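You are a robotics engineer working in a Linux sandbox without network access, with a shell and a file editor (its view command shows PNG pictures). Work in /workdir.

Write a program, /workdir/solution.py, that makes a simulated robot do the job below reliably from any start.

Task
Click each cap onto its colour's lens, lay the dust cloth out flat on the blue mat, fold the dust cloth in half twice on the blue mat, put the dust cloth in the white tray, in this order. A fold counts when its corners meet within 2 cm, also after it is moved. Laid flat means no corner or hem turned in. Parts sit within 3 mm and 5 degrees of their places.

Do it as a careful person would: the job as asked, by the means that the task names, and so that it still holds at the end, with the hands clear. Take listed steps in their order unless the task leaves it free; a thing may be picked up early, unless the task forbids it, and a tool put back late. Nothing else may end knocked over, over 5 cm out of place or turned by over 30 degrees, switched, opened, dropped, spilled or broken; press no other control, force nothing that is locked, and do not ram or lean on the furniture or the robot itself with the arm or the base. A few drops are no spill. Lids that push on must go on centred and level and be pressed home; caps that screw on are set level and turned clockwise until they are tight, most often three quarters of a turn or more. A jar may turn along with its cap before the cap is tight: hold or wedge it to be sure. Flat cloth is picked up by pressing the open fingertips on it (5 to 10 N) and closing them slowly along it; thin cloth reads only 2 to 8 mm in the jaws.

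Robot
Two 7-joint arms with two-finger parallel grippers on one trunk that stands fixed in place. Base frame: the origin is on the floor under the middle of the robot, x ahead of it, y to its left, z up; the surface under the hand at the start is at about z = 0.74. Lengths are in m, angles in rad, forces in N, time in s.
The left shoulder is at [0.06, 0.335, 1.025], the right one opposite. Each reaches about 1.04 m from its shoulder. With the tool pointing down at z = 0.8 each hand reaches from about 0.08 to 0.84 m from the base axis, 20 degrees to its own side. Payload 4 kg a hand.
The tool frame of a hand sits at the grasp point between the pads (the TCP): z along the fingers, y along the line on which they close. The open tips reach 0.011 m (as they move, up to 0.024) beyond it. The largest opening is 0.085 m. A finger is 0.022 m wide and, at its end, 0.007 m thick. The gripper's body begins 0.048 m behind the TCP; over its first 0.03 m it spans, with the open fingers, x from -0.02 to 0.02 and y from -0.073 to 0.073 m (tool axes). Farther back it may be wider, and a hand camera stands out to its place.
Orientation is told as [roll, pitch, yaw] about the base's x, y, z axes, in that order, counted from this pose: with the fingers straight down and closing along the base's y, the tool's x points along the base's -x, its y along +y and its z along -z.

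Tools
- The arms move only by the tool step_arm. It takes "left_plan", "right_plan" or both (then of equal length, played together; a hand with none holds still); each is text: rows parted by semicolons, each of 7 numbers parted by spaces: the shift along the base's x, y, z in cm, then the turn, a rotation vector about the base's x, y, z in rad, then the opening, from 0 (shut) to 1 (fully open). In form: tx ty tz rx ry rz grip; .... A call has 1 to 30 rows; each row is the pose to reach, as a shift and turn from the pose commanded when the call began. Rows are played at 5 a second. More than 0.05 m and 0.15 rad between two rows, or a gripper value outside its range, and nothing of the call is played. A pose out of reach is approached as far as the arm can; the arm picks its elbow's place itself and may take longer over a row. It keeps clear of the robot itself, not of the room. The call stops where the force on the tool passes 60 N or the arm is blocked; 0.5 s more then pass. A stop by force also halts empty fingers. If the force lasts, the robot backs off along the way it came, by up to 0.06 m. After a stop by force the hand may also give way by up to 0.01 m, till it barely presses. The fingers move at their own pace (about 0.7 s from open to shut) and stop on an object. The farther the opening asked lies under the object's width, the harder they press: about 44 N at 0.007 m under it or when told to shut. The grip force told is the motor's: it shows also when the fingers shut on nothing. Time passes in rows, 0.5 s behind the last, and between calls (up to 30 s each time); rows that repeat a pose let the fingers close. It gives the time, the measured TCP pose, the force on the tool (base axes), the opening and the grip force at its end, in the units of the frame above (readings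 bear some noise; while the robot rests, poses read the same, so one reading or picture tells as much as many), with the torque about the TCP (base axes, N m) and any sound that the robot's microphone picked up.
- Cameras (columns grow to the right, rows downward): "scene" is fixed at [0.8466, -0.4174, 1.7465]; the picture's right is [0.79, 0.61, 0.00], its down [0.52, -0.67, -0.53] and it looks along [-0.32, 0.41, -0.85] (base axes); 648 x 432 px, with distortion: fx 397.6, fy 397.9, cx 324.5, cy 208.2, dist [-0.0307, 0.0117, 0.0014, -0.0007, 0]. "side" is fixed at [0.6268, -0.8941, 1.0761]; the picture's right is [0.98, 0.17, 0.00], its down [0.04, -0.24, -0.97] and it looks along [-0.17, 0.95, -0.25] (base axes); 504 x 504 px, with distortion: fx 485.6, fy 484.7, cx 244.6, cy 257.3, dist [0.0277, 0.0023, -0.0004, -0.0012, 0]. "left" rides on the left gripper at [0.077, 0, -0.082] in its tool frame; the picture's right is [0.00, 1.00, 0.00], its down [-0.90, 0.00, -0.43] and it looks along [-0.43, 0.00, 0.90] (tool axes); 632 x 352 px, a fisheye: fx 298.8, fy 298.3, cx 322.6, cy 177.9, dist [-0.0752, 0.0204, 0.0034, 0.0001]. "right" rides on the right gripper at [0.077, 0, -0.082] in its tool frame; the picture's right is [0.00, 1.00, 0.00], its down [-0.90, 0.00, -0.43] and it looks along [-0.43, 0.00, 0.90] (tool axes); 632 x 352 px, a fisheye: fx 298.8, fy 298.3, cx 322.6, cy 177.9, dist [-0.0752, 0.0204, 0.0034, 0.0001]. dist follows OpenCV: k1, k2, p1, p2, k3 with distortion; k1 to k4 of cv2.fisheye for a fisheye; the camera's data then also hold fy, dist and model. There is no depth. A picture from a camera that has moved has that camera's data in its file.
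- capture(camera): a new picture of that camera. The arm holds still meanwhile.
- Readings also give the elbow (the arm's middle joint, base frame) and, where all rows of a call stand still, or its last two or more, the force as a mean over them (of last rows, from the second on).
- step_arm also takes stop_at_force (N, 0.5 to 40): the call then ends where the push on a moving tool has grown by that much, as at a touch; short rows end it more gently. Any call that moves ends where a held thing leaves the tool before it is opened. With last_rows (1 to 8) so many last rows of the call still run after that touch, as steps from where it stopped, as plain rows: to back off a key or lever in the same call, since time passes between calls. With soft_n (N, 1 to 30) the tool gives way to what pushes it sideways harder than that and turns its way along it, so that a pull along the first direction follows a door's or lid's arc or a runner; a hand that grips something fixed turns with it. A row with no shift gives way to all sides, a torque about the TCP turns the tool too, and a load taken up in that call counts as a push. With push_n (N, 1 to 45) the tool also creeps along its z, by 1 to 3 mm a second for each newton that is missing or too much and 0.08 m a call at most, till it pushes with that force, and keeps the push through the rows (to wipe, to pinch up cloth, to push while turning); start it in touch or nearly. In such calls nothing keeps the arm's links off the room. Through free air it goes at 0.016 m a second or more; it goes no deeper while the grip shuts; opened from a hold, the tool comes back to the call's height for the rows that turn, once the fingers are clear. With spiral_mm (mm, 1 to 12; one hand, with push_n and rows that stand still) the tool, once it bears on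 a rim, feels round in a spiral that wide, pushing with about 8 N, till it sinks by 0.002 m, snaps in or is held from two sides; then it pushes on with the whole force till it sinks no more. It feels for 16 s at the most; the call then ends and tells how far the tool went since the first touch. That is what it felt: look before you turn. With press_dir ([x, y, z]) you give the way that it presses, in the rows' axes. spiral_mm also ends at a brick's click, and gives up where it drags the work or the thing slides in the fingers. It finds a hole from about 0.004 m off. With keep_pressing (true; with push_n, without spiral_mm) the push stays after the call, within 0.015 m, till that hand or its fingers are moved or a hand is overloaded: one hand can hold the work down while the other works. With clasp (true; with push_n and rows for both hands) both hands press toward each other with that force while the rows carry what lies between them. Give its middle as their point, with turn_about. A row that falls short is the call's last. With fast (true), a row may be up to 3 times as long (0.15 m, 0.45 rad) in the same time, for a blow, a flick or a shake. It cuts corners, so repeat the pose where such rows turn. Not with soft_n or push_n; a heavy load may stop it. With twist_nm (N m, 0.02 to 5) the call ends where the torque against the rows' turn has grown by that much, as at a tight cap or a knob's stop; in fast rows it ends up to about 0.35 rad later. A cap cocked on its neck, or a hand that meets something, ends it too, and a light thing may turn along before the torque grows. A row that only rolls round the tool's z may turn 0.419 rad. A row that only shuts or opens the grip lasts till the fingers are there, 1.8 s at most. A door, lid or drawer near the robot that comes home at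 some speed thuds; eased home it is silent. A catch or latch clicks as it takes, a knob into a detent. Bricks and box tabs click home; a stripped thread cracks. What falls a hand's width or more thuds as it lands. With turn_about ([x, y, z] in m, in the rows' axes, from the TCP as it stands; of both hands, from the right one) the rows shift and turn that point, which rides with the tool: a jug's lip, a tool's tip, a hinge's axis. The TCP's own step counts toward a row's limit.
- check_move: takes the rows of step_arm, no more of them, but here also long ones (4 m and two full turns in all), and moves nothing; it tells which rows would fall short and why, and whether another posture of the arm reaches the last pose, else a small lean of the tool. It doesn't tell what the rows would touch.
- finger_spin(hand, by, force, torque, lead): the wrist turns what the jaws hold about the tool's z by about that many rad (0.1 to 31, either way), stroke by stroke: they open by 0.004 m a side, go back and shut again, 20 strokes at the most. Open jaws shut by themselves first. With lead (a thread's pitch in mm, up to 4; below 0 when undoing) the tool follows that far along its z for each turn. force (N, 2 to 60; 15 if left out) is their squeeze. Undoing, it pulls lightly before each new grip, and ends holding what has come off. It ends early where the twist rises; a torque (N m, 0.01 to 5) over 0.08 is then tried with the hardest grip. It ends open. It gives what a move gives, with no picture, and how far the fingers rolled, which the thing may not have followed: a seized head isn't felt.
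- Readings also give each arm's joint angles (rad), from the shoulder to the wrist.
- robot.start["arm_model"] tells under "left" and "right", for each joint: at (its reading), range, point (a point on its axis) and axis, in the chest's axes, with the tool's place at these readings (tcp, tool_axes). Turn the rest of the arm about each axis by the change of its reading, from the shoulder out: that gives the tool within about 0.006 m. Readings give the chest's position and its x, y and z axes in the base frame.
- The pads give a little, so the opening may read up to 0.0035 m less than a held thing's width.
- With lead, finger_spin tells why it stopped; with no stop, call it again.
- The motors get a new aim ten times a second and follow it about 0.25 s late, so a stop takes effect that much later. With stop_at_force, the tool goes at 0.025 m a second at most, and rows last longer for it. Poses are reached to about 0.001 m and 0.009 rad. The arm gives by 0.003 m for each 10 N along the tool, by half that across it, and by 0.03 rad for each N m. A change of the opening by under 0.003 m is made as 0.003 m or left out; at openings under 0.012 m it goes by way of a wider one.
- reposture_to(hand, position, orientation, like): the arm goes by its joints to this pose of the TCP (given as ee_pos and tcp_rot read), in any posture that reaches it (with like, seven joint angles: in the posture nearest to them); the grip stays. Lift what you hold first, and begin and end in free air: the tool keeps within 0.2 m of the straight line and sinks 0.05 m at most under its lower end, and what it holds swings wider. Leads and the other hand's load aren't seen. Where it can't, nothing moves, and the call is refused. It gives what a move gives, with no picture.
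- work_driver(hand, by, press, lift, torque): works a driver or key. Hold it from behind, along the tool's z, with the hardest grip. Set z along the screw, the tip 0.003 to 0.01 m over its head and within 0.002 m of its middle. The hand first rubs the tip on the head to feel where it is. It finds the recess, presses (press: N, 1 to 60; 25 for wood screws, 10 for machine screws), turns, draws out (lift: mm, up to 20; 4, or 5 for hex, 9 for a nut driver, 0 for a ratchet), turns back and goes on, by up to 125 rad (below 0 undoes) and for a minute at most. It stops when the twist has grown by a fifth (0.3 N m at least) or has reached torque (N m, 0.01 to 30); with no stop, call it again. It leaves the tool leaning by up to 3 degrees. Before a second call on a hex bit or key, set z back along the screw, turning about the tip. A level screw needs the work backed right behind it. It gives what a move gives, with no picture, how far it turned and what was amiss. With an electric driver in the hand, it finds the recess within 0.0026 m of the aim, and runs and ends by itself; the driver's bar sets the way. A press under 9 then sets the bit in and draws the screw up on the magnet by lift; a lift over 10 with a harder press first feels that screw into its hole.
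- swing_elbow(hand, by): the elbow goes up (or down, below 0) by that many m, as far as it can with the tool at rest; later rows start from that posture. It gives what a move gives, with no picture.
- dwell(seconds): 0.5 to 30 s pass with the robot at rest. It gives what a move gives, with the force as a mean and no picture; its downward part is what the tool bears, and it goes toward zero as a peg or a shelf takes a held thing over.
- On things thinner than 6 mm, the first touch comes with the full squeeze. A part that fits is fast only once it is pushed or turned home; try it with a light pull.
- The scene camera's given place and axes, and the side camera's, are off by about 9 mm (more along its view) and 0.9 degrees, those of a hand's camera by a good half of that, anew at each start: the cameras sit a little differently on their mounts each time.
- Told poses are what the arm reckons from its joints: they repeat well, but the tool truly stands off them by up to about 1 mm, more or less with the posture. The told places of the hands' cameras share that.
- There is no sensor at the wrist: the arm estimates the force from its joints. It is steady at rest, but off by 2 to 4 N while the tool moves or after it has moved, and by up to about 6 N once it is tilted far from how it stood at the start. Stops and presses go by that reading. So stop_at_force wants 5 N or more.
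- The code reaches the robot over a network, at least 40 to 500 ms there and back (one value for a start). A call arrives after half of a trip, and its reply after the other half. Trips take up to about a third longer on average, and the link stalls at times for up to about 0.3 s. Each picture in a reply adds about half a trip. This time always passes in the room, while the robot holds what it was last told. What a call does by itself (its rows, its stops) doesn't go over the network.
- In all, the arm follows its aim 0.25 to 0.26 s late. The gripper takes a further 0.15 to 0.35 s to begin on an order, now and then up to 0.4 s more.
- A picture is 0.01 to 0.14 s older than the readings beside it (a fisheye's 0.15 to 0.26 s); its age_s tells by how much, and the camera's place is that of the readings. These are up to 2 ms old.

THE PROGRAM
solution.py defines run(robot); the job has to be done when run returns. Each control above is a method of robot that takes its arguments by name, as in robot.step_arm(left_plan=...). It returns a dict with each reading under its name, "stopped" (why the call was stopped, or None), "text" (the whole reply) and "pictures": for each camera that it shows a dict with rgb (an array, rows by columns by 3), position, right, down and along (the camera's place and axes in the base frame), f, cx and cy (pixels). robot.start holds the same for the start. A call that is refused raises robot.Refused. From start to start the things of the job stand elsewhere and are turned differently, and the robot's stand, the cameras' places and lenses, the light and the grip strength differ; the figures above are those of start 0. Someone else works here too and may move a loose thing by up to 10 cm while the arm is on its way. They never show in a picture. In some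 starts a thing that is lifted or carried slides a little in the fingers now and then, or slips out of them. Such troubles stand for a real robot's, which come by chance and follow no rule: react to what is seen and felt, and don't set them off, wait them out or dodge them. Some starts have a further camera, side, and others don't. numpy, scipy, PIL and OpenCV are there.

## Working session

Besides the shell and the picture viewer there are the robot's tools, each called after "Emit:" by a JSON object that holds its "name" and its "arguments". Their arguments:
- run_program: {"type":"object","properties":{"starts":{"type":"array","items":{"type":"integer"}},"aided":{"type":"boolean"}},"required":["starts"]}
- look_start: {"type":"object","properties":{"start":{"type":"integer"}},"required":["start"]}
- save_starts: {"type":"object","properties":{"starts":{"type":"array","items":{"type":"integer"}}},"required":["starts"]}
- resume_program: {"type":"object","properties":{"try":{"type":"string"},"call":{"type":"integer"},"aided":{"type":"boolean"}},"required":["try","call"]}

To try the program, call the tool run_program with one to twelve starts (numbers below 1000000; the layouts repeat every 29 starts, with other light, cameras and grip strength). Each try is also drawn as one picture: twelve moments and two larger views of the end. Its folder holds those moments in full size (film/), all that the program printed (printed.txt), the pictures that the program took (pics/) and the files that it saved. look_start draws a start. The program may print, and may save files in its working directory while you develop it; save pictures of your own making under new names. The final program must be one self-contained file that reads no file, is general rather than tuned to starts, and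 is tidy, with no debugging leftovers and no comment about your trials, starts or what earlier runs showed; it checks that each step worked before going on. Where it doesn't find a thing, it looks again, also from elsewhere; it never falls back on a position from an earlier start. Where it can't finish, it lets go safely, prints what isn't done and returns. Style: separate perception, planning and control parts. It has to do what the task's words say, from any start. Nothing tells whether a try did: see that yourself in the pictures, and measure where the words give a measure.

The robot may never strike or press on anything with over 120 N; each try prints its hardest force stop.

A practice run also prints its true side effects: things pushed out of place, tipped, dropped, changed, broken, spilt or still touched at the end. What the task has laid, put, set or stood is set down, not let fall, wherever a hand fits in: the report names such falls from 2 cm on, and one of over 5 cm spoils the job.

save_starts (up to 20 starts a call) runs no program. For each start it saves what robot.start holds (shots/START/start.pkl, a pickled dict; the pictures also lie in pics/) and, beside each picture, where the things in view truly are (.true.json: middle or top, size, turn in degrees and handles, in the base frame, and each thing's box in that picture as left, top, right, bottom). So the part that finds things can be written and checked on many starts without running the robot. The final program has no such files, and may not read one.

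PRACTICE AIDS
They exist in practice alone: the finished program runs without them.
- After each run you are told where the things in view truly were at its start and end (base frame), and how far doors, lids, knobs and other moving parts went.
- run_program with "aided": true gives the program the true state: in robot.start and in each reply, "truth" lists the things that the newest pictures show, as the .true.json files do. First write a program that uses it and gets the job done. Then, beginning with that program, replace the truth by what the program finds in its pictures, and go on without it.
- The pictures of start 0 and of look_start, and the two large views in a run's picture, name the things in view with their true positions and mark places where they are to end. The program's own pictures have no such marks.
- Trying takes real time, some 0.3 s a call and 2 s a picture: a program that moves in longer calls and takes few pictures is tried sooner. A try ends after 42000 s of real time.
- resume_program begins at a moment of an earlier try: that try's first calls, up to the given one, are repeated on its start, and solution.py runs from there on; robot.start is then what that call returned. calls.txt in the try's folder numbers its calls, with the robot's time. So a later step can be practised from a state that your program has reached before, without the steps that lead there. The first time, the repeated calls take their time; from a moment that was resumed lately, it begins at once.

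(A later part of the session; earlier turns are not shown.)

```bash
cd /workdir && cat src/24_clothplan.py src/50_clothjob.py
```

```text
# ---------------------------------------------------------------------------
# Planning: where to take hold of the cloth
# ---------------------------------------------------------------------------

SIDE = {"left": 1, "right": -1}
CORNER_INSET = np.array([0.020, 0.013])
CORNER_OPENING = 0.45
# A pinch on the lying cloth: the fingers close at xy, along the edge there.
Nip = namedtuple("Nip", "xy yaw tilt opening")


def overview_pose(hand, mat):
    return Pose(np.array([mat.x - 0.06, mat.y + SIDE[hand] * 0.16, TABLE_Z + 0.33]), tool(SIDE[hand] * np.pi / 2, -0.25), 1)


def aside_pose(hand, mat):
    return Pose(np.array([mat.x - 0.17, SIDE[hand] * 0.36, TABLE_Z + 0.28]), tool(SIDE[hand] * np.pi / 2), 1)


def looking_pose(xy, yaw, height):
    """The pose whose camera looks down on a place, clear of the fingers."""
    return Pose(point(xy + 0.054 * heading(yaw), TABLE_Z + height), tool(yaw, -0.25), 1)


def nip_at(hand, xy, yaw, opening):
    """The pinch in reach, both fingertips level, that tilts and turns least from a yaw; None where there is none."""
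    options = [(turned, tilt) for turned in (0, -0.17, 0.17, -0.35, 0.35) for tilt in np.arange(-0.75, 0.31, 0.025)]
    for turned, tilt in sorted(options, key=lambda option: 0.35 * abs(option[0]) + abs(option[1])):
        nip = Nip(xy, yaw + turned, tilt, opening)
        if wrist_distance(hand, *nip_pose(nip, 0.04)[:2]) <= WRIST_REACH + 0.005:
            return nip
    return None


def nip_pose(nip, height):
    """The pose with the fingers' lowest edges at a height over the pinch."""
    R = tool(nip.yaw, nip.tilt)
    past = FINGER_HALF_WIDTH * np.clip(nip.tilt / 0.3, -1, 1) * np.cos(nip.tilt) * heading(nip.yaw)
    edge = FINGER_HALF_WIDTH * abs(np.sin(nip.tilt))
    return Pose(point(nip.xy + past, MAT_Z + height + edge) - TIP_AHEAD * R[:, 2], R, nip.opening)


def corner_nip(hand, corner):
    """The pinch at a corner, and the turn that brings its trailing edge round toward the robot."""
    trailing = corner.ahead if hand == "left" else corner.behind
    xy = corner.xy + CORNER_INSET @ [heading(trailing), heading(trailing + SIDE[hand] * np.pi / 2)]
    swing = wrap(np.pi - trailing)

    def room(nip):
        first = winding(hand, nip_pose(nip, 0))
        last = winding(hand, Pose(np.array([0.6, SIDE[hand] * 0.13, 0.85]), tool(nip.yaw + swing), 0))
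        return min(abs(wrap(first)), abs(wrap(last)), 0.5) - max(nip.tilt, 0) - 9 * (abs(last - first + swing) > np.pi) - 0.01 * first

    nips = [nip for way in (1, -1) if (nip := nip_at(hand, xy, trailing + way * np.pi / 2, CORNER_OPENING))]
    return (max(nips, key=room), swing) if nips else None


def short_edge(corners):
    """The two corners, by hand, that most likely end one short edge of the cloth, and can be held uncrossed."""
    pairs = []
    for right in corners:
        for left in corners:
            way = left.xy - right.xy
            span, across = np.linalg.norm(way), azimuth(way)
            if 0.11 < span < CLOTH_SIZE[1] + 0.015 and corner_nip("left", left) and corner_nip("right", right):
                twist = abs(wrap(right.ahead - across)) + abs(wrap(left.behind - across - np.pi))
                crossed = max(0, abs(wrap(across - np.pi / 2)) - 1.6)
                pairs.append((left.flaw + right.flaw + twist + 5 * crossed, len(pairs), {"left": left, "right": right}))
    DEBUG["pairs"] = [round(p[0], 2) for p in sorted(pairs)]  # DEV
    return min(pairs)[2] if pairs else None


# ---------------------------------------------------------------------------
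# Planning: ways for the held cloth
# ---------------------------------------------------------------------------

class SpreadPlan:
    """Hangs the cloth by two corners in front of the table and draws it over the edge on to the mat."""

    def __init__(self, corners, mat):
        self.nips, self.swings = ({hand: corner_nip(hand, corners[hand])[k] for hand in HANDS} for k in (0, 1))
        self.origin = np.array([mat.x - mat.length / 2, np.clip(0, mat.y - 0.06, mat.y + 0.06)])
        self.across = azimuth(corners["left"].xy - corners["right"].xy)

    def making_room(self, hand):
        """Where the hand that has its corner waits, leaning away from the other corner."""
        nip = self.nips[hand]
        toward = self.across + (np.pi if hand == "left" else 0)
        return tips_at(hand, nip.xy, 0.03, leaned(tool(nip.yaw), toward, 0.45))

    def both(self, ahead, height, lean, grip=0.0, share=1.0, half_span=CLOTH_SIZE[1] / 2 - CORNER_INSET[1] - 0.003):
        across = heading(np.pi / 2 + (1 - share) * wrap(self.across - np.pi / 2))
        return {hand: tips_at(hand, self.origin + [ahead, 0] + SIDE[hand] * half_span * across, height,
                              leaned(tool(self.nips[hand].yaw + share * self.swings[hand]), 0, lean), grip)
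                for hand in HANDS}

    def hang(self):
        return [self.both(0.13, 0.18, 0, share=0.6, half_span=0.12), self.both(0.03, 0.36, -0.25), self.both(-0.045, 0.36, -0.3)]

    def lay(self):
        return [self.both(-0.045, 0.30, -0.3), self.both(0.025, 0.28, -0.15), self.both(0.265, 0.06, 0.25),
                self.both(0.325, 0.025, 0.3), self.both(0.36, 0.006, 0.3)]

    def release(self):
        """Opens, and strokes the corners out with the rear fingers."""
        return [self.both(0.373, 0.006, 0.3, 0.3), self.both(0.415, 0.004, 0.3, 0.3), self.both(0.425, 0.05, 0.3, 0.3)]


EDGE_INSET = 0.02
EDGE_OPENING = 0.55
FOLD_YAW = np.radians(20)
OVERHANG = 0.033


class FirstFoldPlan:
    """Lifts the cloth by the middles of its long edges, so that it hangs in halves, and lays it down aslant.

    The two left corners end up just over the table's edge, where a finger can get under both.
    """

    def __init__(self, corners, mat, table_edge):
        near_right, far_right, far_left, near_left = corners
        self.nips = {}
        for hand, near, far in (("left", near_left, far_left), ("right", near_right, far_right)):
            yaw = azimuth(far - near) + SIDE[hand] * np.pi / 2
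            self.nips[hand] = nip_at(hand, (near + far) / 2 - EDGE_INSET * heading(yaw), yaw, EDGE_OPENING)
        self.half_span = np.linalg.norm(self.nips["left"].xy - self.nips["right"].xy) / 2 - 0.001
        size = CLOTH_SIZE / [2, 1]
        overhanging = np.array([table_edge - OVERHANG, min(0.15, mat.y + 0.17)])
        self.goal = Rectangle(*(overhanging + size * [0.5, -0.5] @ Rectangle(0, 0, FOLD_YAW, 0, 0).axes), FOLD_YAW, *size)

    def both(self, ahead, height, lean, grip=0.0):
        crease = self.goal.length / 2 - 0.0195 + ahead
        return {hand: tips_at(hand, self.goal.middle + np.array([crease, SIDE[hand] * self.half_span]) @ self.goal.axes, height,
                              leaned(tool(FOLD_YAW + SIDE[hand] * np.pi / 2), FOLD_YAW, -lean), grip) for hand in HANDS}

    def hang(self):
        return [self.both(0, 0.2, 0.1), self.both(-0.27, 0.2, 0.25), self.both(-0.26, 0.14, 0.25)]

    def lay(self):
        return [self.both(-0.056, 0.04, 0.3), self.both(0, 0.01, 0.45)]

    def release(self):
        return [{"right": self.both(*stop, 0.45, 0.3)["right"]} for stop in ((0, 0.012), (0.025, 0.05))]


SCOOP_INSET = 0.016
SCOOP_LEAN = 1.35
SCOOP_OPENING = 0.6


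class SecondFoldPlan:
    """The right hand takes the overhanging corners and turns them over; the left, still on the crease, goes along."""

    def __init__(self, half, table_edge):
        self.half = half
        self.along, self.across = half.axes
        side = half.corners[3] - SCOOP_INSET * self.across
        self.spot = side + self.along * (table_edge - 0.01 - side[0]) / self.along[0]
        self.overhang = (self.spot - side) @ self.along

    def axes(self, lean, roll=0.0):
        return turn(self.half.yaw * UP) @ leaned(tool(np.pi / 2 - roll), 0, lean)

    def lower_finger_at(self, back, z, R, grip=SCOOP_OPENING):
        upward = R[:, 1] * np.sign(R[2, 1])
        tip = point(self.spot - back * self.along, z)
        return {"right": Pose(tip + upward * grip * FULL_OPENING / 2 - tip_ahead(grip) * R[:, 2], R, grip)}

    def approach(self):
        level = self.axes(SCOOP_LEAN)
        return [{"right": Pose(point(self.spot - 0.03 * self.along, TABLE_Z + 0.14), self.axes(0.9, np.pi / 2), SCOOP_OPENING)},
                self.lower_finger_at(0.03, TABLE_Z + 0.08, self.axes(1.1)), self.lower_finger_at(0.04, TABLE_Z + 0.02, level),
                self.lower_finger_at(0.035, TABLE_Z - 0.031, level), self.lower_finger_at(0, TABLE_Z - 0.031, level)]

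    def scoop(self):
        level = self.axes(SCOOP_LEAN)
        return [self.lower_finger_at(0.002, TABLE_Z - 0.005, level),
                *(self.lower_finger_at(0.003, TABLE_Z + 0.008, level, grip) for grip in (0.4, 0.25, 0.1, 0, 0, 0))]

    def flip(self, crease):
        """The arcs of both hands, given where the left one holds the crease."""
        corner = self.spot - 0.003 * self.along
        radii = [(xy - self.half.middle) @ self.across - short for xy, short in ((corner, 0), (crease, 0.006))]
        ways = []
        for share in np.linspace(0, 1, 25):
            angle = np.pi * share
            over = (np.cos(angle) - 1) * self.across
            rise = abs(np.sin(angle)) ** (np.array([1.3, 1.3]) if share < 0.5 else np.array([1.6, 1.8]))
            R = self.axes(max(0.7, SCOOP_LEAN - share * (SCOOP_LEAN - 0.7) / 0.7), angle)
            right = Pose(point(corner + radii[0] * over, MAT_Z + 0.011 + 0.11 * rise[0]) - TIP_AHEAD * R[:, 2], R, 0)
            R = leaned(tool(self.half.yaw + np.pi / 2 + 0.75 * angle), self.half.yaw, -0.45 * (1 - share))
            slack = 0.006 * min(1, 3 * share) * self.along
            ways.append({"right": right, "left": tips_at("left", crease + radii[1] * over - slack, 0.008 + 0.095 * rise[1], R)})
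        return ways


CLAMP_INSET = 0.028
CLAMP_OPENING = 0.6


class StowPlan:
    """The left hand clamps the folded cloth at its last crease and draws it over the wall into the tray."""

    def __init__(self, folded):
        across = folded.axes[1]
        self.yaw = folded.yaw + np.pi
        self.lead = folded.width / 2 - CLAMP_INSET
        self.spot = folded.middle + self.lead * across
        self.shift = -CLAMP_OPENING * FULL_OPENING / 2 * across
        self.nip = nip_at("left", self.spot - self.shift, self.yaw, CLAMP_OPENING)
        self.across = across

    @staticmethod
    def at(tray, ahead, height, grip=0.0):
        return {"left": tips_at("left", tray.middle + ahead * tray.axes[1], height, tool(tray.yaw + np.pi), grip)}

    def carry(self, tray):
        return [{"left": tips_at("left", self.spot + 0.03 * self.across, 0.04, tool(self.yaw))},
                self.at(tray, -0.26, 0.05), self.at(tray, -0.16, 0.075), self.at(tray, 0, 0.07)]

    def lower(self, tray):
        return [self.at(tray, self.lead - 0.015, 0.055), self.at(tray, self.lead + 0.012, 0.015)]

    def release(self, tray):
        return [self.at(tray, self.lead + 0.012, 0.015, 0.2), self.at(tray, self.lead + 0.015, 0.06, 0.2)]


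# ---------------------------------------------------------------------------
# Control: the cloth
# ---------------------------------------------------------------------------

class ClothWork:
    """Both hands spread the cloth, fold it twice and put it in the tray."""

    def __init__(self, arms, site):
        self.arms, self.site, self.mat = arms, site, site.mat

    def overview(self):
        """Lifts both hands over the mat and gives the cloth's outline."""
        low = {hand: pose._replace(p=pose.p + 0.07 * UP) for hand in HANDS
               if (pose := self.arms.pose(hand)).p[2] < TABLE_Z + 0.12}
        if low:
            self.arms.follow([low])
        self.arms.travel({hand: overview_pose(hand, self.mat) for hand in HANDS})
        outline = Outline(self.arms.look(*HANDS), self.mat)
        log_cloth(self.arms, "overview")  # DEV
        return outline

    def pinch(self, nips, outline, radius, shift=np.zeros(2)):
        """Presses the open fingertips on the cloth, if it still lies as it did, and closes them along it."""
        self.arms.travel({hand: nip_pose(nip, 0.05) for hand, nip in nips.items()})
        self.arms.follow([{hand: nip_pose(nip, 0.004) for hand, nip in nips.items()}])
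        for view, nip in zip(self.arms.look(*nips), nips.values()):
            matches = outline.matches(view, nip.xy, radius)
            log(" match", DEBUG["match"], "yaw %.2f tilt %.2f" % (nip.yaw, nip.tilt))  # DEV
        poses = {hand: self.arms.pose(hand) for hand in nips}
        self.arms.play({hand: [Pose(pose.p + share * point(shift, 0), pose.R, pose.grip * (1 - share))
                               for share in (0, 0, 0.2, 0.4, 0.6, 0.8, 1, 1)] for hand, pose in poses.items()},
                       push_n=7, press_dir=DOWNWARD)
        log(" closed", [(rel_near(self.arms, hand), self.arms.pose(hand).p - poses[hand].p) for hand in nips])  # DEV
        self.arms.follow([{hand: pose._replace(p=pose.p + 0.025 * UP) for hand in nips if (pose := self.arms.pose(hand))}])
        log(" lifted", [rel_near(self.arms, hand) for hand in nips])  # DEV
        if not all(self.arms.holds(hand) for hand in nips):
            raise Trouble("the fingers closed on nothing")

    def spread(self, outline):
        plan = SpreadPlan(short_edge(outline.corners()), self.mat)
        self.pinch({"right": plan.nips["right"]}, outline, 0.06)
        self.arms.follow([{"right": plan.making_room("right")}])
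        self.pinch({"left": plan.nips["left"]}, outline, 0.05)
        log("gap %.3f" % hand_gap(self.arms.pose("left"), self.arms.pose("right")))  # DEV
        self.arms.follow(plan.hang(), step=0.04)
        self.arms.follow(plan.lay(), step=0.025)
        log_cloth(self.arms, "laid"); log([rel_near(self.arms, hand) for hand in HANDS])  # DEV
        self.arms.follow(plan.release(), step=0.012)

    def flat_corners(self, outline):
        sheet = outline.sheet(CLOTH_SIZE)
        corners = outline.own_corners(sheet)
        log("sheet", np.array(sheet), corners, "area %.3f" % (outline.area / np.prod(CLOTH_SIZE)), "flaws", " ".join("%.2f" % k.flaw for k in outline.corners()))  # DEV
        if any(corner is None for corner in corners):
            raise Trouble("not flat")
        return corners

    def fold_once(self, outline, corners):
        plan = FirstFoldPlan(corners, self.mat, self.site.table_edge)
        self.pinch(plan.nips, outline, 0.2)
        self.arms.follow(plan.hang(), step=0.03)
        self.arms.follow(plan.lay(), step=0.025)
        self.arms.follow(plan.release(), step=0.03)
        now = self.arms.pose("right")
        self.arms.follow([{"right": now._replace(p=now.p + 0.08 * UP)}])
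        self.arms.travel({"right": looking_pose(plan.goal.middle - 0.03 * plan.goal.axes[1], FOLD_YAW + np.pi, 0.26)})
        half = Outline(self.arms.look("right"), self.mat).sheet(CLOTH_SIZE / [2, 1], plan.goal, self.site.table_edge + 0.005)
        log_cloth(self.arms, "half"); log("half", np.array(half), "goal", np.array(plan.goal), half.corners[0], "edge", self.site.table_edge)  # DEV
        return half

    def fold_again(self, half):
        plan = SecondFoldPlan(half, self.site.table_edge)
        self.arms.follow(plan.approach())
        self.arms.follow(plan.scoop(), step=0.006)
        log(" scoop overhang", plan.overhang, rel_near(self.arms, "right")); log_cloth(self.arms, "scooped")  # DEV
        if not self.arms.holds("right"):
            raise Trouble("the fingers closed on nothing")
        ways = plan.flip(tips_of(self.arms.pose("left"))[:2])
        self.arms.follow(ways)
        log_cloth(self.arms, "flipped")  # DEV
        last = {hand: pose._replace(grip=0.12) for hand, pose in ways[-1].items()}
        self.arms.follow([last])
        self.arms.follow([{hand: pose._replace(p=pose.p - 0.025 * pose.R[:, 2] + 0.01 * UP) for hand, pose in last.items()}], step=0.025)

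    def find_tray(self):
        beside = self.mat.middle + [-0.03, self.mat.width / 2 + 0.14]
        self.arms.travel({"left": looking_pose(beside, np.pi / 2, 0.3), "right": aside_pose("right", self.mat)})
        tray, confirmed = find_tray(self.arms.look("left")[0], self.site.mats["left"])
        log("tray", tray and np.array(tray), confirmed, truth(self.arms.reading).get("white tray", {}).get("top"))  # DEV
        if confirmed < 0.7:
            raise Trouble("the tray is not in sight")
        return tray

    def stow(self, outline):
        folded = outline.sheet(CLOTH_SIZE / 2)
        log("folded", np.array(folded), "area %.3f" % (4 * outline.area / np.prod(CLOTH_SIZE)), "out", folded.outside(outline.border).max())  # DEV
        tray = self.find_tray()
        plan = StowPlan(folded)
        self.pinch({"left": plan.nip}, outline, 0.15, plan.shift)
        self.arms.follow(plan.carry(tray), step=0.03)
        log_cloth(self.arms, "carried")  # DEV
        self.arms.follow(plan.lower(tray), step=0.03)
        self.arms.follow(plan.release(tray))
        self.arms.travel({"left": looking_pose(tray.middle, np.pi, 0.28)})
        stowed = Outline(self.arms.look("left"), self.mat)
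        log_cloth(self.arms, "stowed"); log("in tray", tray.outside(stowed.border).max(), np.array(stowed.sheet(CLOTH_SIZE / 2)))  # DEV
```

```bash
cd /workdir && cat src/16_cloth.py src/18_tray.py src/20_kin.py src/90_dev.py
```

```text
# ---------------------------------------------------------------------------
# Perception: the cloth
# ---------------------------------------------------------------------------

CLOTH_SIZE = np.array([0.39, 0.30])
# A corner of an outline: the azimuths of its edges, counter-clockwise ahead and behind, and how far from square it is.
Corner = namedtuple("Corner", "xy ahead behind flaw")


def cloth_and_bare(view, mat):
    """The pixels that show the cloth, and those that show what it lies on. On the mat, all that is warm is cloth."""
    rows, columns = view.hsv.shape[:2]
    coarse = view.on_level(view.bearings(np.mgrid[2:columns:4, 2:rows:4].T), MAT_Z)
    on_mat = cv2.resize(mat.outside(coarse).reshape(-1, (columns + 1) // 4), (columns, rows)) < -0.006
    blue = view.paint("mat")
    lit = view.hsv[..., 2] > 0.7 * np.median(np.append(view.hsv[..., 2][blue & on_mat], 0.4))
    table = view.paint("table") & (view.hsv[..., 1] < 0.33) & ~on_mat
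    return view.paint("cloth") | view.paint("warm") & on_mat & lit, (blue | table) & lit


class Outline:
    """The cloth's outline from above, as some views agree on it."""

    def __init__(self, views, mat):
        self.mat = mat
        self.chart = chart = Chart(mat.middle - [0.36, 0.42], mat.middle + [0.26, 0.62], 0.002)
        drawn = np.max([chart.draw(view, np.dstack(cloth_and_bare(view, mat)), MAT_Z) for view in views], 0)
        found = patches(grown(grown((drawn[..., 0] > 0.3) & (drawn[..., 1] < 0.8), -1), 1), 1500)
        if not found:
            raise Trouble("the cloth is not in sight")
        self.mask = ndimage.binary_fill_holes(grown(grown(found[0], 2), -2))
        self.area = self.mask.sum() * chart.cell ** 2
        self.depths = chart.cell * np.where(self.mask, ndimage.distance_transform_edt(self.mask) - 0.5,
                                            0.5 - ndimage.distance_transform_edt(~self.mask))
        cells = max(cv2.findContours(np.uint8(self.mask), cv2.RETR_EXTERNAL, cv2.CHAIN_APPROX_NONE)[0], key=len)
        self.border = evenly(chart.place(cells[:, 0, ::-1]), chart.cell)
        self.rim = np.vstack([self.rim_in(view) for view in views])

    def depth(self, xy):
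        """How far points lie inside the outline; below 0 outside."""
        return self.chart.read(self.depths, np.clip(xy, self.chart.xy[0, 0], self.chart.xy[-1, -1]))

    def rim_in(self, view):
        """The exact points where a view shows the cloth ending on what it lies on."""
        cloth, bare = cloth_and_bare(view, self.mat)
        pixels = view.edges("cloth")
        pixels = pixels[within(grown(cloth, 3) & grown(bare, 4), pixels)]
        xy = view.on_level(view.bearings(pixels), MAT_Z + 0.002) if len(pixels) else np.zeros((0, 2))
        return xy[np.abs(self.depth(xy)) < 0.005]

    def corners(self):
        """The outline's points that may be corners of the cloth, in counter-clockwise order."""
        ahead, behind = (np.roll(self.border, shift, 0) - self.border for shift in (-10, 10))
        angles = (np.arctan2(*behind.T[::-1]) - np.arctan2(*ahead.T[::-1])) % (2 * np.pi)
        sharpest = (angles == ndimage.minimum_filter1d(angles, 17, mode="wrap")) & (angles < 2.25)
        found = []
        for index in np.nonzero(sharpest)[0]:
            sides = [line_through(self.border[(index + way * np.arange(3, 15)) % len(angles)]) for way in (1, -1)]
            (first, ahead, bent), (second, behind, more_bent) = sides
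            share = np.linalg.lstsq(np.array([ahead, -behind]).T, second - first, rcond=None)[0][0]
            xy = first + share * ahead
            if np.linalg.norm(xy - self.border[index]) > 0.008:
                xy = self.border[index]
            skew = abs(wrap(azimuth(behind) - azimuth(ahead) - np.pi / 2))
            found.append(Corner(xy, azimuth(ahead), azimuth(behind), skew + 200 * (bent + more_bent)))
        return found

    def sheet(self, size, guess=None, beyond=0.0):
        """The rectangle of about this size that fits the part of the outline beyond some x."""
        guess = guess or Rectangle.around(self.border)
        rim = self.rim[self.rim[:, 0] > beyond]
        return Rectangle(*fit(lambda values: Rectangle(*values).outside(rim), [*guess[:3], *size],
                              [0.02, 0.02, 0.1, 0.01, 0.01], narrowing(0.02, 0.002)))

    def own_corners(self, sheet):
        """For each corner of a rectangle the outline's square corner at that place, or None."""
        corners = [corner for corner in self.corners() if corner.flaw < 0.55]
        return [next((corner.xy for corner in corners if np.linalg.norm(corner.xy - xy) < 0.015), None) for xy in sheet.corners]

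    def matches(self, view, xy, radius):
        """Whether a later view, also one from close by, shows the cloth round a place as it was."""
        cloth, bare = (mask[::4, ::4].ravel() for mask in cloth_and_bare(view, self.mat))
        rays = view.bearings(np.argwhere(np.ones(view.hsv[::4, ::4, 0].shape))[:, ::-1] * 4)
        depths = [self.depth(view.on_level(rays, MAT_Z + height)) for height in (0, 0.01, 0.02, 0.03)]
        near = np.linalg.norm(view.on_level(rays, MAT_Z) - xy, axis=1) < radius
        wrong = cloth & (np.max(depths, 0) < -0.007) | bare & (depths[0] > 0.007)
        DEBUG["match"] = "%.3f" % ((wrong & near).sum() / ((cloth | bare) & near).sum())  # DEV
        return (wrong & near).sum() < 0.03 * ((cloth | bare) & near).sum()


def evenly(loop, spacing):
    """A closed line smoothed, turned counter-clockwise and evenly spaced."""
    loop = ndimage.gaussian_filter1d(loop, 1, axis=0, mode="wrap")
    if cv2.contourArea(np.float32(loop), oriented=True) < 0:
        loop = loop[::-1]
    loop = np.vstack([loop, loop[:1]])
    way = np.append(0, np.cumsum(np.linalg.norm(np.diff(loop, axis=0), axis=1)))
    return np.column_stack([np.interp(np.arange(0, way[-1], spacing), way, values) for values in loop.T])


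def line_through(points):
    """The middle of some points, their direction from the first to the last, and their scatter across it."""
    middle = points.mean(0)
    _, spreads, (way, _) = np.linalg.svd(points - middle)
    return middle, way * np.sign(way @ (points[-1] - points[0])), spreads[1] / np.sqrt(len(points))


# ---------------------------------------------------------------------------
# Perception: the tray
# ---------------------------------------------------------------------------

TRAY_SIZE = (0.265, 0.215)
TRAY_FLOOR_Z = 0.744
TRAY_RIM_Z = 0.77


def whiteness(view, mat):
    """How much less yellow than the table round the mat each pixel is; 0 for what is dark, blue or orange."""
    red, green, blue = cv2.split(view.smooth + 0.01)
    tint = np.log(2 * blue / (red + green))
    chart = Chart(mat.middle - 0.3, mat.middle + 0.3, 0.004)
    strip = (np.abs(mat.outside(chart.xy) - 0.009) < 0.004) & (chart.draw(view, view.paint("table"), TABLE_Z) > 0.99)
    if strip.sum() < 20:
        return np.zeros_like(tint)
    tint -= np.median(chart.draw(view, tint, TABLE_Z)[strip])
    return tint.clip(0) * (tint < 0.5) * (view.brightness > 0.55)


def find_tray(view, mat):
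    """The white box beside the mat, and the share of its outline that the view confirms."""
    white = whiteness(view, mat)
    chart = Chart(mat.middle + [-0.28, 0.1], mat.middle + [0.28, 0.75], 0.004)
    seen = (chart.draw(view, white, TRAY_RIM_Z) > 0.1) & (mat.outside(chart.xy) > 0)
    found = patches(grown(grown(seen, -3), 3), 0.3 * np.prod(TRAY_SIZE) / chart.cell ** 2)
    if not found:
        return None, 0
    rough = Rectangle.around(chart.xy[found[0]])
    pixels = edges(np.minimum(white, 0.25), 0.09)
    pixels = pixels[within(grown(view.paint("table") & (white < 0.06), 3), pixels)]
    rays = view.bearings(pixels)
    rays = rays[np.abs(rough.outside(view.on_level(rays, TRAY_RIM_Z))) < 0.05]
    levels = [view.on_level(rays, z) for z in np.linspace(TABLE_Z, TRAY_RIM_Z, 4)]

    def errors(guess):
        return np.min([Rectangle(*guess).outside(xy) for xy in levels], 0)

    tray = Rectangle(*fit(errors, [*rough[:3], *TRAY_SIZE], [0.03, 0.03, 0.1, 0.001, 0.001], narrowing(0.03, 0.002)))
    confirmed = levels[-1][np.abs(errors(tray)) < 0.004] - tray.middle
    sectors = np.bincount((np.arctan2(*confirmed.T) % (2 * np.pi) * 12 / np.pi).astype(int), minlength=24)
    return tray, np.mean(sectors >= 4)

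# ---------------------------------------------------------------------------
# Planning: hand poses
# ---------------------------------------------------------------------------

TOOL_DOWN = np.diag([-1.0, 1.0, -1.0])
SHOULDER = {"left": np.array([0.06, 0.335, 1.025]), "right": np.array([0.06, -0.335, 1.025])}
UPPER_ARM, FOREARM = 0.42, 0.315
WRIST_BACK = 0.309
WRIST_REACH = 0.718
WRIST_SLACK = 0.2
TIP_AHEAD = 0.024
FINGER_HALF_WIDTH = 0.011
FULL_OPENING = 0.085
# Balls (x, y, z, radius) in the tool frame that enclose a hand, its camera and its wrist.
HAND_BALLS = np.array([
    [0, 0, 0.008, 0.016], [0, 0.035, -0.035, 0.022], [0, -0.035, -0.035, 0.022],
    [0, 0.045, -0.07, 0.022], [0, -0.045, -0.07, 0.022], [0, 0, -0.11, 0.042],
    [0, 0, -0.16, 0.042], [0, 0, -0.21, 0.042], [0, 0, -0.26, 0.046], [0, 0, -0.309, 0.058],
    [0.085, 0, -0.098, 0.024], [0.058, 0.03, -0.155, 0.025], [0.058, -0.03, -0.155, 0.025],
    [-0.04, 0, -0.11, 0.026]])


def tool(yaw, tilt=0.0):
    """Tool axes at a yaw; a positive tilt points the fingers away from the camera's side."""
    return turn(yaw * UP) @ turn([0, -tilt, 0]) @ TOOL_DOWN


def leaned(R, toward, angle):
    """The axes R leaned so that the fingers point toward an azimuth."""
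    return turn(angle * np.array([np.sin(toward), -np.cos(toward), 0])) @ R


def wrist_distance(hand, tcp, R):
    return np.linalg.norm(tcp - WRIST_BACK * R[:, 2] - SHOULDER[hand])


def in_reach(hand, tips, R, limit=WRIST_REACH):
    """R, leaned about the fingertips as little as the arm's reach demands."""
    axis = unit(np.cross(R[:, 2], tips - SHOULDER[hand]))
    for angle in np.arange(0, 1.6, 0.01):
        leaning = turn(angle * axis) @ R
        if wrist_distance(hand, tips - TIP_AHEAD * leaning[:, 2], leaning) <= limit:
            return leaning
    return leaning


def tip_ahead(grip):
    """How far the fingertips reach beyond the TCP at an opening."""
    return TIP_AHEAD - 0.013 * grip ** 2


def tips_of(pose):
    return pose.p + TIP_AHEAD * pose.R[:, 2]


def tips_at(hand, xy, height, R, grip=0.0, floor=MAT_Z, limit=WRIST_REACH):
    """The pose with the shut fingertips over xy, their lowest edge at a height over the floor."""
    R = in_reach(hand, point(xy, floor + height), R, limit)
    edge = FINGER_HALF_WIDTH * abs(R[2, 0]) + 0.007 * abs(R[2, 1])
    return Pose(point(xy, floor + height + edge) - TIP_AHEAD * R[:, 2], R, grip)


def balls(pose):
    return pose.p + HAND_BALLS[:, :3] @ pose.R.T


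def hand_gap(first, second):
    """The clearance between two hands."""
    apart = np.linalg.norm(balls(first)[:, None] - balls(second)[None], axis=2)
    return float((apart - HAND_BALLS[:, 3, None] - HAND_BALLS[None, :, 3]).min())


def swing_and_roll(first, second):
    """The turn that aligns two tools' fingers, and the roll about the fingers that then remains."""
    axis = np.cross(first[:, 2], second[:, 2])
    swing = axis * np.arctan2(np.linalg.norm(axis), first[:, 2] @ second[:, 2]) / max(np.linalg.norm(axis), 1e-9)
    rest = (turn(swing) @ first).T @ second
    return swing, float(np.arctan2(rest[1, 0], rest[0, 0]))


def between(first, second, share, roll=None):
    swing, shortest = swing_and_roll(first.R, second.R)
    R = turn(share * swing) @ first.R @ turn(share * (shortest if roll is None else roll) * UP)
    return Pose(first.p + share * (second.p - first.p), R, second.grip)


def winding(hand, pose):
    """How far a pose rolls the wrist from its stop (0 to 2 pi), where the camera faces the raised elbow."""
    wrist = pose.p - WRIST_BACK * pose.R[:, 2]
    way = unit(wrist - SHOULDER[hand])
    span = min(np.linalg.norm(wrist - SHOULDER[hand]), UPPER_ARM + FOREARM)
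    along = (UPPER_ARM ** 2 - FOREARM ** 2 + span ** 2) / (2 * span)
    elbow = SHOULDER[hand] + along * way + np.sqrt(max(UPPER_ARM ** 2 - along ** 2, 0)) * unit(UP - way * way[2])
    return -azimuth((elbow - wrist) @ pose.R) % (2 * np.pi)


import time as _time
_T=[_time.time()]
QUIET=[True]
def log_step(A,rows,options):
    r=A.reading; odd=[l[:150] for l in r['text'].split('\n') if 'out of reach' in l or l.startswith('heard') and 'snap' not in l]
    for h in rows:
        j=r[h+'_joint angles']
        if j[1]<0.2 or abs(j[0])>1.8 or abs(j[6])>2.95: odd.append('%s joints %s'%(h,j))
    if QUIET[0] and not odd and (not r['stopped'] or 'spiral_mm' in options): return
    log('  STEP t=%.1f'%r['time_s'],(r['stopped'] or '')[:110],odd or '',' | '.join('%s %s F%s w%.4f'%(h[0],r[h+'_ee_pos'],r[h+'_force'],r[h+'_width']) for h in rows))
def truth(r):
    return {t['name']:t for t in (r.get('truth') or [])}
def true_corners(A,show=True):
    c=truth(A.reading).get('dust cloth')
    if not c: return None
    k=np.array(c['own_corners'])
    if show: print('  CLOTH',c['own_corners'],c['lies_open'],c['top_z'],{f'{i}{j}':int(round(1000*np.linalg.norm(k[i]-k[j]))) for i in range(4) for j in range(i)})
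    return k
def pinch(A,tg,g0=0.55,force=7,n=10,shift=None,g1=0):
    A.follow([{h:tips_at(h,xy,0.035,R,g0) for h,(xy,R) in tg.items()},{h:tips_at(h,xy,0.002,R,g0) for h,(xy,R) in tg.items()}])
    rows={}
    for h in tg:
        p=A.pose(h); s=shift[h] if shift else np.zeros(3)
        rows[h]=[p]*2+[Pose(p.p+s*k/n,p.R,g0+(g1-g0)*k/n) for k in range(1,n+1)]+[Pose(p.p+s,p.R,g1)]
    return A.play(rows,push_n=force)
def chk(A,hand,poses):
    now=A.pose(hand)
    plan="; ".join(" ".join("%.4f"%v for v in [*(100*(p.p-now.p)),*turn_between(now.R,p.R),p.grip]) for p in poses)
    t=A.robot.check_move(**{hand+'_plan':plan})['text']
    return 'ok' if t.startswith('every') else t[26:200]
def lower_tip_at(p,R,grip):
    w=grip*FULL_OPENING; n=R[:,1]*np.sign(R[2,1])
    return Pose(np.array(p)+n*w/2-(TIP_AHEAD-0.013*grip**2)*R[:,2],R,grip)

np.set_printoptions(precision=4,suppress=True,legacy='1.25')
def _fmt(a):
    if isinstance(a,(float,np.floating)): return '%.4f'%a
    if isinstance(a,np.ndarray): return '['+' '.join('%.0f'%(1000*x) if abs(x)>0.02 else '%.1f'%(1000*x) for x in a.ravel())+']'
    if isinstance(a,(tuple,list)): return '('+' '.join(_fmt(x) for x in a)+')'
    return str(a)
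_LOG=[None]
def log(*a):
    if _LOG[0] is None: _LOG[0]=open('log.txt','w')
    _LOG[0].write(' '.join(_fmt(x) for x in a)+'\n'); _LOG[0].flush()
def true_cap(A,c):
    t=truth(A.reading).get(c+' lens cap'); return t and (np.array(t['centre']),t['tilt'])
def log_cloth(A,tag):
    c=truth(A.reading).get('dust cloth')
    if not c: return None
    k=np.array(c['own_corners'])
    if c['lies_open']<0.6 and np.linalg.norm(k[0]-k[3])<0.06: log(' CLOTH',tag,'t%.0f'%A.reading['time_s'],k[0],k[1],{f'{i}{j}':int(round(1000*np.linalg.norm(k[i]-k[j]))) for i in range(4) for j in range(i) if np.linalg.norm(k[i]-k[j])<0.1},'open %.2f'%c['lies_open'],'top %.3f'%c['top_z'])
    else: log(' CLOTH',tag,'t%.0f'%A.reading['time_s'],*k,'open %.2f'%c['lies_open'],'top %.3f'%c['top_z'])
    return k
def rel(A,hand,p):
    q=A.pose(hand); return (p-tips_of(q))@q.R
def rel_near(A,hand):
    k=true_corners(A,0)
    if k is None: return ''
    t=tips_of(A.pose(hand)); i=np.linalg.norm(k-t,axis=1).argmin(); return ('%s c%d w%.1f'%(hand[0],i,1000*A.width(hand)),rel(A,hand,k[i]))
```

```bash
cd /workdir && cat exp/a1.py exp/pt.py exp/g8.py; cat src/10_see.py; cat dev/lg.sh dev/ov.py dev/pick.py
```

```text
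def run(robot):
    A=Arms(robot); S=Site(A); W=ClothWork(A,S)
    try:
        W.spread(W.overview())
        O=W.overview()
        W.fold_again(W.fold_once(O,W.flat_corners(O)))
        W.stow(W.overview())
    except Trouble as t:
        log('TROUBLE',t); log_cloth(A,'end'); A.look(*HANDS)
def close(A,nips,force,n):
    A.travel({h:nip_pose(p,0.04) for h,p in nips.items()}); A.follow([{h:nip_pose(p,0.004) for h,p in nips.items()}])
    P={h:A.pose(h) for h in nips}; t=A.reading['time_s']
    try: A.play({h:[p._replace(grip=p.grip*(1-s)) for s in [0,0]+[k/n for k in range(1,n+1)]+[1]] for h,p in P.items()},push_n=force,press_dir=DOWNWARD)
    except Slipped: pass
    w={h:A.width(h) for h in nips}; t=A.reading['time_s']-t
    for k in range(3):
        try: A.follow([{h:Pose(P[h].p+0.022*UP,P[h].R,0) for h in nips}]); break
        except Slipped: pass
    return w,t
def reopen(A,nips):
    for h in nips: A.grip[h]=1e-4
    A.follow([{h:nip_pose(p,0.003)._replace(grip=1e-4) for h,p in nips.items()}])
    P={h:A.pose(h) for h in nips}
    A.play({h:[p._replace(grip=nips[h].opening*s+1e-4) for s in (0,0,0.5,1)] for h,p in P.items()},push_n=5,press_dir=DOWNWARD)
    A.follow([{h:nip_pose(p,0.04) for h,p in nips.items()}])
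def run(robot):
    A=Arms(robot); S=Site(A); W=ClothWork(A,S); rng=np.random.default_rng(int(robot.start['right_ee_pos'][2]*1e4))
    try:
        O=W.overview(); plan=SpreadPlan(short_edge(O.corners()),W.mat)
        for h in ('right','left'):
            if h=='left' and plan.nips[h].tilt>-0.3: plan.nips[h]=plan.nips[h]._replace(tilt=-0.3)
            for k in range(4):
                w,t=close(A,{h:plan.nips[h]},7,5); log('BUNDLE',k,'tilt %.2f w0 %.1f'%(plan.nips[h].tilt,1000*w[h]),rel_near(A,h))
                if 0.0018<A.width(h)<0.004: break
                if k<3: reopen(A,{h:plan.nips[h]})
            if h=='right': A.follow([{h:plan.making_room(h)}])
        A.follow(plan.hang(),step=0.04); A.follow(plan.lay(),step=0.025); A.follow(plan.release(),step=0.012)
        W.overview()
        for cyc in range(10):
            c=true_corners(A,0)[:,:2]; N={}; mid=cyc<6
            g=rng.choice([0.35,0.45,0.55,0.7] if mid else [0.35,0.45,0.55]); f=rng.choice([5,9]); n=int(rng.choice([1,5])); ex=rng.choice([0.001,0.007]); bis=rng.choice([0,1])
            if min(np.linalg.norm(c[0]-c[3]),np.linalg.norm(c[1]-c[2]))<0.34: log('messy'); break
            for h,(a,b) in (('left',(2,1)),('right',(3,0))):
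                e=unit(c[b]-c[a]); yaw=azimuth(e)+SIDE[h]*np.pi/2
                if mid: N[h]=Nip(c[a]+0.195*e-0.02*heading(yaw),yaw,0,g)
                elif bis: N[h]=Nip(c[a]+(g*0.0425+ex+0.003)*unit(e-heading(yaw)),yaw+SIDE[h]*np.pi*0.75,0,g)
                else: N[h]=Nip(c[a]+(g*0.0425+ex)*e-0.013*heading(yaw),yaw,0,g)
            w,t=close(A,N,f,n); k=true_corners(A,0)
            for h,(a,b) in (('left',(2,1)),('right',(3,0))):
                r=[rel(A,h,k[i]) for i in (a,b)]; L0=np.linalg.norm(c[b]-c[a])
                if mid: log('MID',h[0],g,f,n,'%.1f %.1f'%(1000*w[h],1000*A.width(h)),'%.0f %.0f %.0f t%.0f'%(1000*abs(r[0][1]),1000*abs(r[1][1]),1000*L0,t))
                else: log('COR',h[0],g,f,n,ex,bis,'%.1f %.1f'%(1000*w[h],1000*A.width(h)),r[0])
            reopen(A,N)
        W.overview()
    except Trouble as t:
        log('TROUBLE',t); log_cloth(A,'end')
def run(robot):
    A=Arms(robot); A.grip={'left':0,'right':1}; QUIET[0]=True
    c=true_corners(A,0)[:,:2]; edge=0.43; th=np.radians(20); u=heading(th); v=heading(th+np.pi/2)
    K2=(c[0]+c[3])/2; K1=K2+0.297*v; T=1.35; T2=0.7; g=0.6
    def hand(t,roll=0): return turn(th*UP)@leaned(tool(np.pi/2-roll),0,t)
    S=np.linspace(0,1,25)
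    side=K1-0.016*v; tip=side+u*(edge-0.008-side[0])/u[0]
    pre=[tips_at('right',[0.45,tip[1]-0.1],0.17,tool(-np.pi/2),g),lower_tip_at(point(tip-0.01*u,0.86),hand(0.9,np.pi),g),Pose(point(tip-0.03*u,0.86),hand(1.0,np.pi/2),g),lower_tip_at(point(tip-0.03*u,0.82),hand(1.1,0),g),
         lower_tip_at(point(tip-0.04*u,0.76),hand(T),g),lower_tip_at(point(tip-0.035*u,0.709),hand(T),g),lower_tip_at(point(tip,0.709),hand(T),g)]
    scoop=[lower_tip_at(point(tip-0.002*u,0.735),hand(T),g),lower_tip_at(point(tip-0.003*u,0.748),hand(T),0.4)]+[lower_tip_at(point(tip-0.003*u,0.748),hand(T),k) for k in (0.25,0.1,0,0,0)]
    tip=tip-0.003*u; r=0.1485-0.016; flip=[]
    H=lambda s,top,pw: top*np.sin(np.pi*s)**(1.3 if s<0.5 else pw)
    for s in S:
        a=np.pi*s; RR=hand(T+(T2-T)*min(1,s/0.7),a); flip.append(Pose(point(tip+r*(np.cos(a)-1)*v,0.753+H(s,0.11,1.6))-TIP_AHEAD*RR[:,2],RR,0))
    A.follow([{'right':p} for p in pre])
    A.follow([{'right':p} for p in scoop],step=0.006); print(A.width('left'),A.width('right'))
    M=tips_of(A.pose('left'))[:2]; r=(M-(K1+K2)/2)@v-0.006; L=[]
    for s in S:
        a=np.pi*s
        L.append(tips_at('left',M+r*(np.cos(a)-1)*v-0.006*min(1,3*s)*u,0.008+H(s,0.095,1.8),leaned(tool(th+np.pi/2+0.75*a),th+np.pi,0.45*(1-s))))
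    W=[{'left':l,'right':p} for l,p in zip(L,flip)]
    if A.follow(W[:13]): return
    true_corners(A)
    if A.follow(W[13:20]): return
    true_corners(A); A.picture('right')
    if A.follow(W[20:]): return
    e={h:W[-1][h]._replace(grip=0.12) for h in HANDS}; A.play({h:[e[h]] for h in HANDS})
    A.follow([{h:Pose(e[h].p-0.025*e[h].R[:,2]+0.01*UP,e[h].R,0.12) for h in HANDS}],step=0.025)
    A.follow([{'left':tips_at('left',[0.62,0.0],0.1,e['left'].R,0.6),'right':Pose(np.array([0.5,-0.2,0.88]),hand(0.2,np.pi),1)},{'left':tips_at('left',[0.59,0.0],0.2,tool(th+np.pi/2),0.6),'right':Pose(np.array([0.5,-0.3,0.95]),hand(0,np.pi),1)}])
    c=true_corners(A)[:,:2]; A.picture('left'); A.picture('side')
    # transfer
    w=0.6*FULL_OPENING; pin=c.mean(0)+0.0975*u+(0.143-0.028)*v
    A.follow([{'left':tips_at('left',pin+w/2*v,0.1,tool(th),0.6)}])
    pinch(A,{'left':(pin+w/2*v,tool(th))},g0=0.6,n=5,force=7,shift={'left':point(-w/2*v,0)})
    true_corners(A); print(A.width('left')); A.picture('left')
    tc=np.array([0.618,0.49]); ty=np.radians(7); e=heading(ty+np.pi/2)
    at=lambda xy,z,yaw,g=0:{'left':tips_at('left',xy,z,tool(yaw),g)}
    A.follow([at(pin+0.03*v,0.04,th),at(tc-0.28*e+[0.0,0],0.05,0),at(tc-0.17*e,0.075,ty)],step=0.03); true_corners(A); A.picture('side')
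    A.follow([at(tc-0.0*e,0.07,ty),at(tc+0.025*e,0.055,ty),at(tc+0.047*e,0.015,ty)],step=0.03); true_corners(A)
    A.follow([at(tc+0.047*e,0.015,ty,0.2),at(tc+0.05*e,0.06,ty,0.2),at(tc+[0.02,0],0.2,0.3,1)]); true_corners(A); A.picture('left')

# ---------------------------------------------------------------------------
# Perception: cameras
# ---------------------------------------------------------------------------

# Hue range in degrees, least saturation, least brightness, and the RGB weights that bring it out.
PAINTS = {
    "purple": (250, 310, 0.16, 0.2, (0, -1, 1)),
    "red": (340, 372, 0.25, 0.25, (1, -1.3, 0.3)),
    "yellow": (43, 72, 0.36, 0.4, (0, 1, -1)),
    "green": (100, 170, 0.18, 0.15, (-1, 1, 0)),
    "blue": (205, 235, 0.44, 0.3, (-1, 0, 1)),
    "mat": (195, 245, 0.14, 0.15, (-1, 0, 1)),
    "table": (26, 100, 0.03, 0.42, (1, 0, -1)),
    "cloth": (-10, 48, 0.46, 0.2, (1, -0.2, -0.8)),
    "warm": (-25, 62, 0.18, 0.2, (1, -0.2, -0.8)),
}
CAP_COLOURS = ("purple", "red", "yellow", "green", "blue")


class View:
    """A picture and its camera, whose told place is corrected by a mount (shift and turn)."""

    def __init__(self, picture, mount):
        self.rgb = picture["rgb"]  # DEV
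        self.smooth = cv2.GaussianBlur(np.float32(picture["rgb"]) / 255, (0, 0), 0.6)
        self.hsv = cv2.cvtColor(self.smooth, cv2.COLOR_RGB2HSV)
        self.mount = mount
        self.told_place = np.array(picture["position"], float)
        self.told_axes = Rotation.from_matrix(np.array([picture[k] for k in ("right", "down", "along")]).T).as_matrix()
        self.focal = np.array([picture["f"], picture.get("fy", picture["f"])])
        self.middle = np.array([picture["cx"], picture["cy"]])
        self.matrix = np.array([[self.focal[0], 0, self.middle[0]], [0, self.focal[1], self.middle[1]], [0, 0, 1]])
        self.fisheye = picture.get("model") == "fisheye"
        self.dist = np.array(picture.get("dist", [0] * 5), float)
        value = self.hsv[..., 2]
        self.brightness = value / np.percentile(np.append(value[self.paint("table")], 0.6), 60)

    def frame(self, mount=None):
        mount = self.mount if mount is None else mount
        return self.told_place + self.told_axes @ mount[:3], self.told_axes @ turn(mount[3:])

    def bearings(self, pixels):
        """Unit rays through pixels, in the camera's own axes."""
        undistort = cv2.fisheye.undistortPoints if self.fisheye else cv2.undistortPoints
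        flat = undistort(np.asarray(pixels, float).reshape(-1, 1, 2), self.matrix, self.dist).reshape(-1, 2)
        rays = np.column_stack([flat, np.ones(len(flat))])
        return rays / np.linalg.norm(rays, axis=1, keepdims=True)

    def on_level(self, bearings, z, mount=None):
        """Where rays meet the level z."""
        place, axes = self.frame(mount)
        rays = bearings @ axes.T
        return place[:2] + rays[:, :2] * ((z - place[2]) / np.minimum(rays[:, 2:], -0.02))

    def project(self, points):
        place, axes = self.frame()
        x, y, z = np.moveaxis((np.asarray(points, float) - place) @ axes, -1, 0)
        k = self.dist
        if self.fisheye:
            radius = np.maximum(np.hypot(x, y), 1e-9)
            angle = np.minimum(np.arctan2(radius, z), 1.5)
            scale = angle * np.polyval([*k[::-1], 1], angle ** 2) / radius
            x, y = x * scale, y * scale
        else:
            x, y = x / np.maximum(z, 1e-3), y / np.maximum(z, 1e-3)
            r2 = x * x + y * y
            scale = np.polyval([k[4], k[1], k[0], 1], r2)
            x, y = (x * scale + 2 * k[2] * x * y + k[3] * (r2 + 2 * x * x),
                    y * scale + 2 * k[3] * x * y + k[2] * (r2 + 2 * y * y))
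        return np.stack([x, y], -1) * self.focal + self.middle

    def paint(self, name):
        """The pixels of a named colour."""
        low, high, saturation, brightness, _ = PAINTS[name]
        hue = (self.hsv[..., 0] - low) % 360
        return (hue <= high - low) & (self.hsv[..., 1] >= saturation) & (self.hsv[..., 2] >= brightness)

    def edges(self, name):
        """The edges of a named colour, to a fraction of a pixel."""
        return edges(self.smooth @ np.float32(PAINTS[name][4]))


def edges(level, contrast=0.08):
    """Where an image passes the middle between its highs and lows nearby."""
    window = np.ones((7, 7), np.uint8)
    high, low = cv2.dilate(level, window), cv2.erode(level, window)
    level = level - (high + low) / 2
    found = []
    for step in ((0, 1), (1, 0)):
        ahead = np.roll(level, np.negative(step), (0, 1))
        crossing = (level * ahead < 0) & (high - low > contrast) & (np.abs(level - ahead) > 0.1 * (high - low))
        rows, columns = np.nonzero(crossing[:-1, :-1])
        share = level[rows, columns] / (level[rows, columns] - ahead[rows, columns])
        found.append(np.column_stack([columns + share * step[1], rows + share * step[0]]))
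    return np.vstack(found)

#!/bin/bash
# lg.sh run [grep-v pattern]
for d in /workdir/runs/$1_start*; do echo "== ${d##*start}"; grep -v "${2:-^$}" $d/log.txt | cut -c1-${3:-200}; done
from lib import *
# ov.py run cols cell start:cam:index ... : top views of the mat
ims=[];lab=[]
for a in sys.argv[4:]:
    s,cam,k=a.split(':'); f=sorted(glob.glob(f'/workdir/runs/{sys.argv[1]}_start{s}/pics/*{cam}.png'))[int(k)]
    v=View(load(f),np.zeros(6)); yc=things(int(s)%29)['blue mat']['top'][1]
    ch=Chart((0.36,yc-0.27),(0.92,yc+0.27),float(sys.argv[3]))
    ims.append((ch.draw(v,v.smooth,0.744)[:,:,::-1]*255).astype(np.uint8).copy()); lab.append(s+' '+f.split('/')[-1][:-4])
montage(ims,int(sys.argv[2]),'v/m1.png',1,lab)
import sys,glob,cv2
sys.path.insert(0,'/workdir')
from montage import montage
# pick.py run cols scale  start:cam:index ...
ims=[];lab=[]
for a in sys.argv[4:]:
    s,cam,k=a.split(':'); f=sorted(glob.glob(f'/workdir/runs/{sys.argv[1]}_start{s}/pics/*{cam}.png'))[int(k)]
    im=cv2.imread(f); ims.append(im[:,86:546] if cam in('left','right') else im); lab.append(s+' '+f.split('/')[-1][:-4])
montage(ims,int(sys.argv[2]),'/workdir/v/m1.png',float(sys.argv[3]),lab)
```

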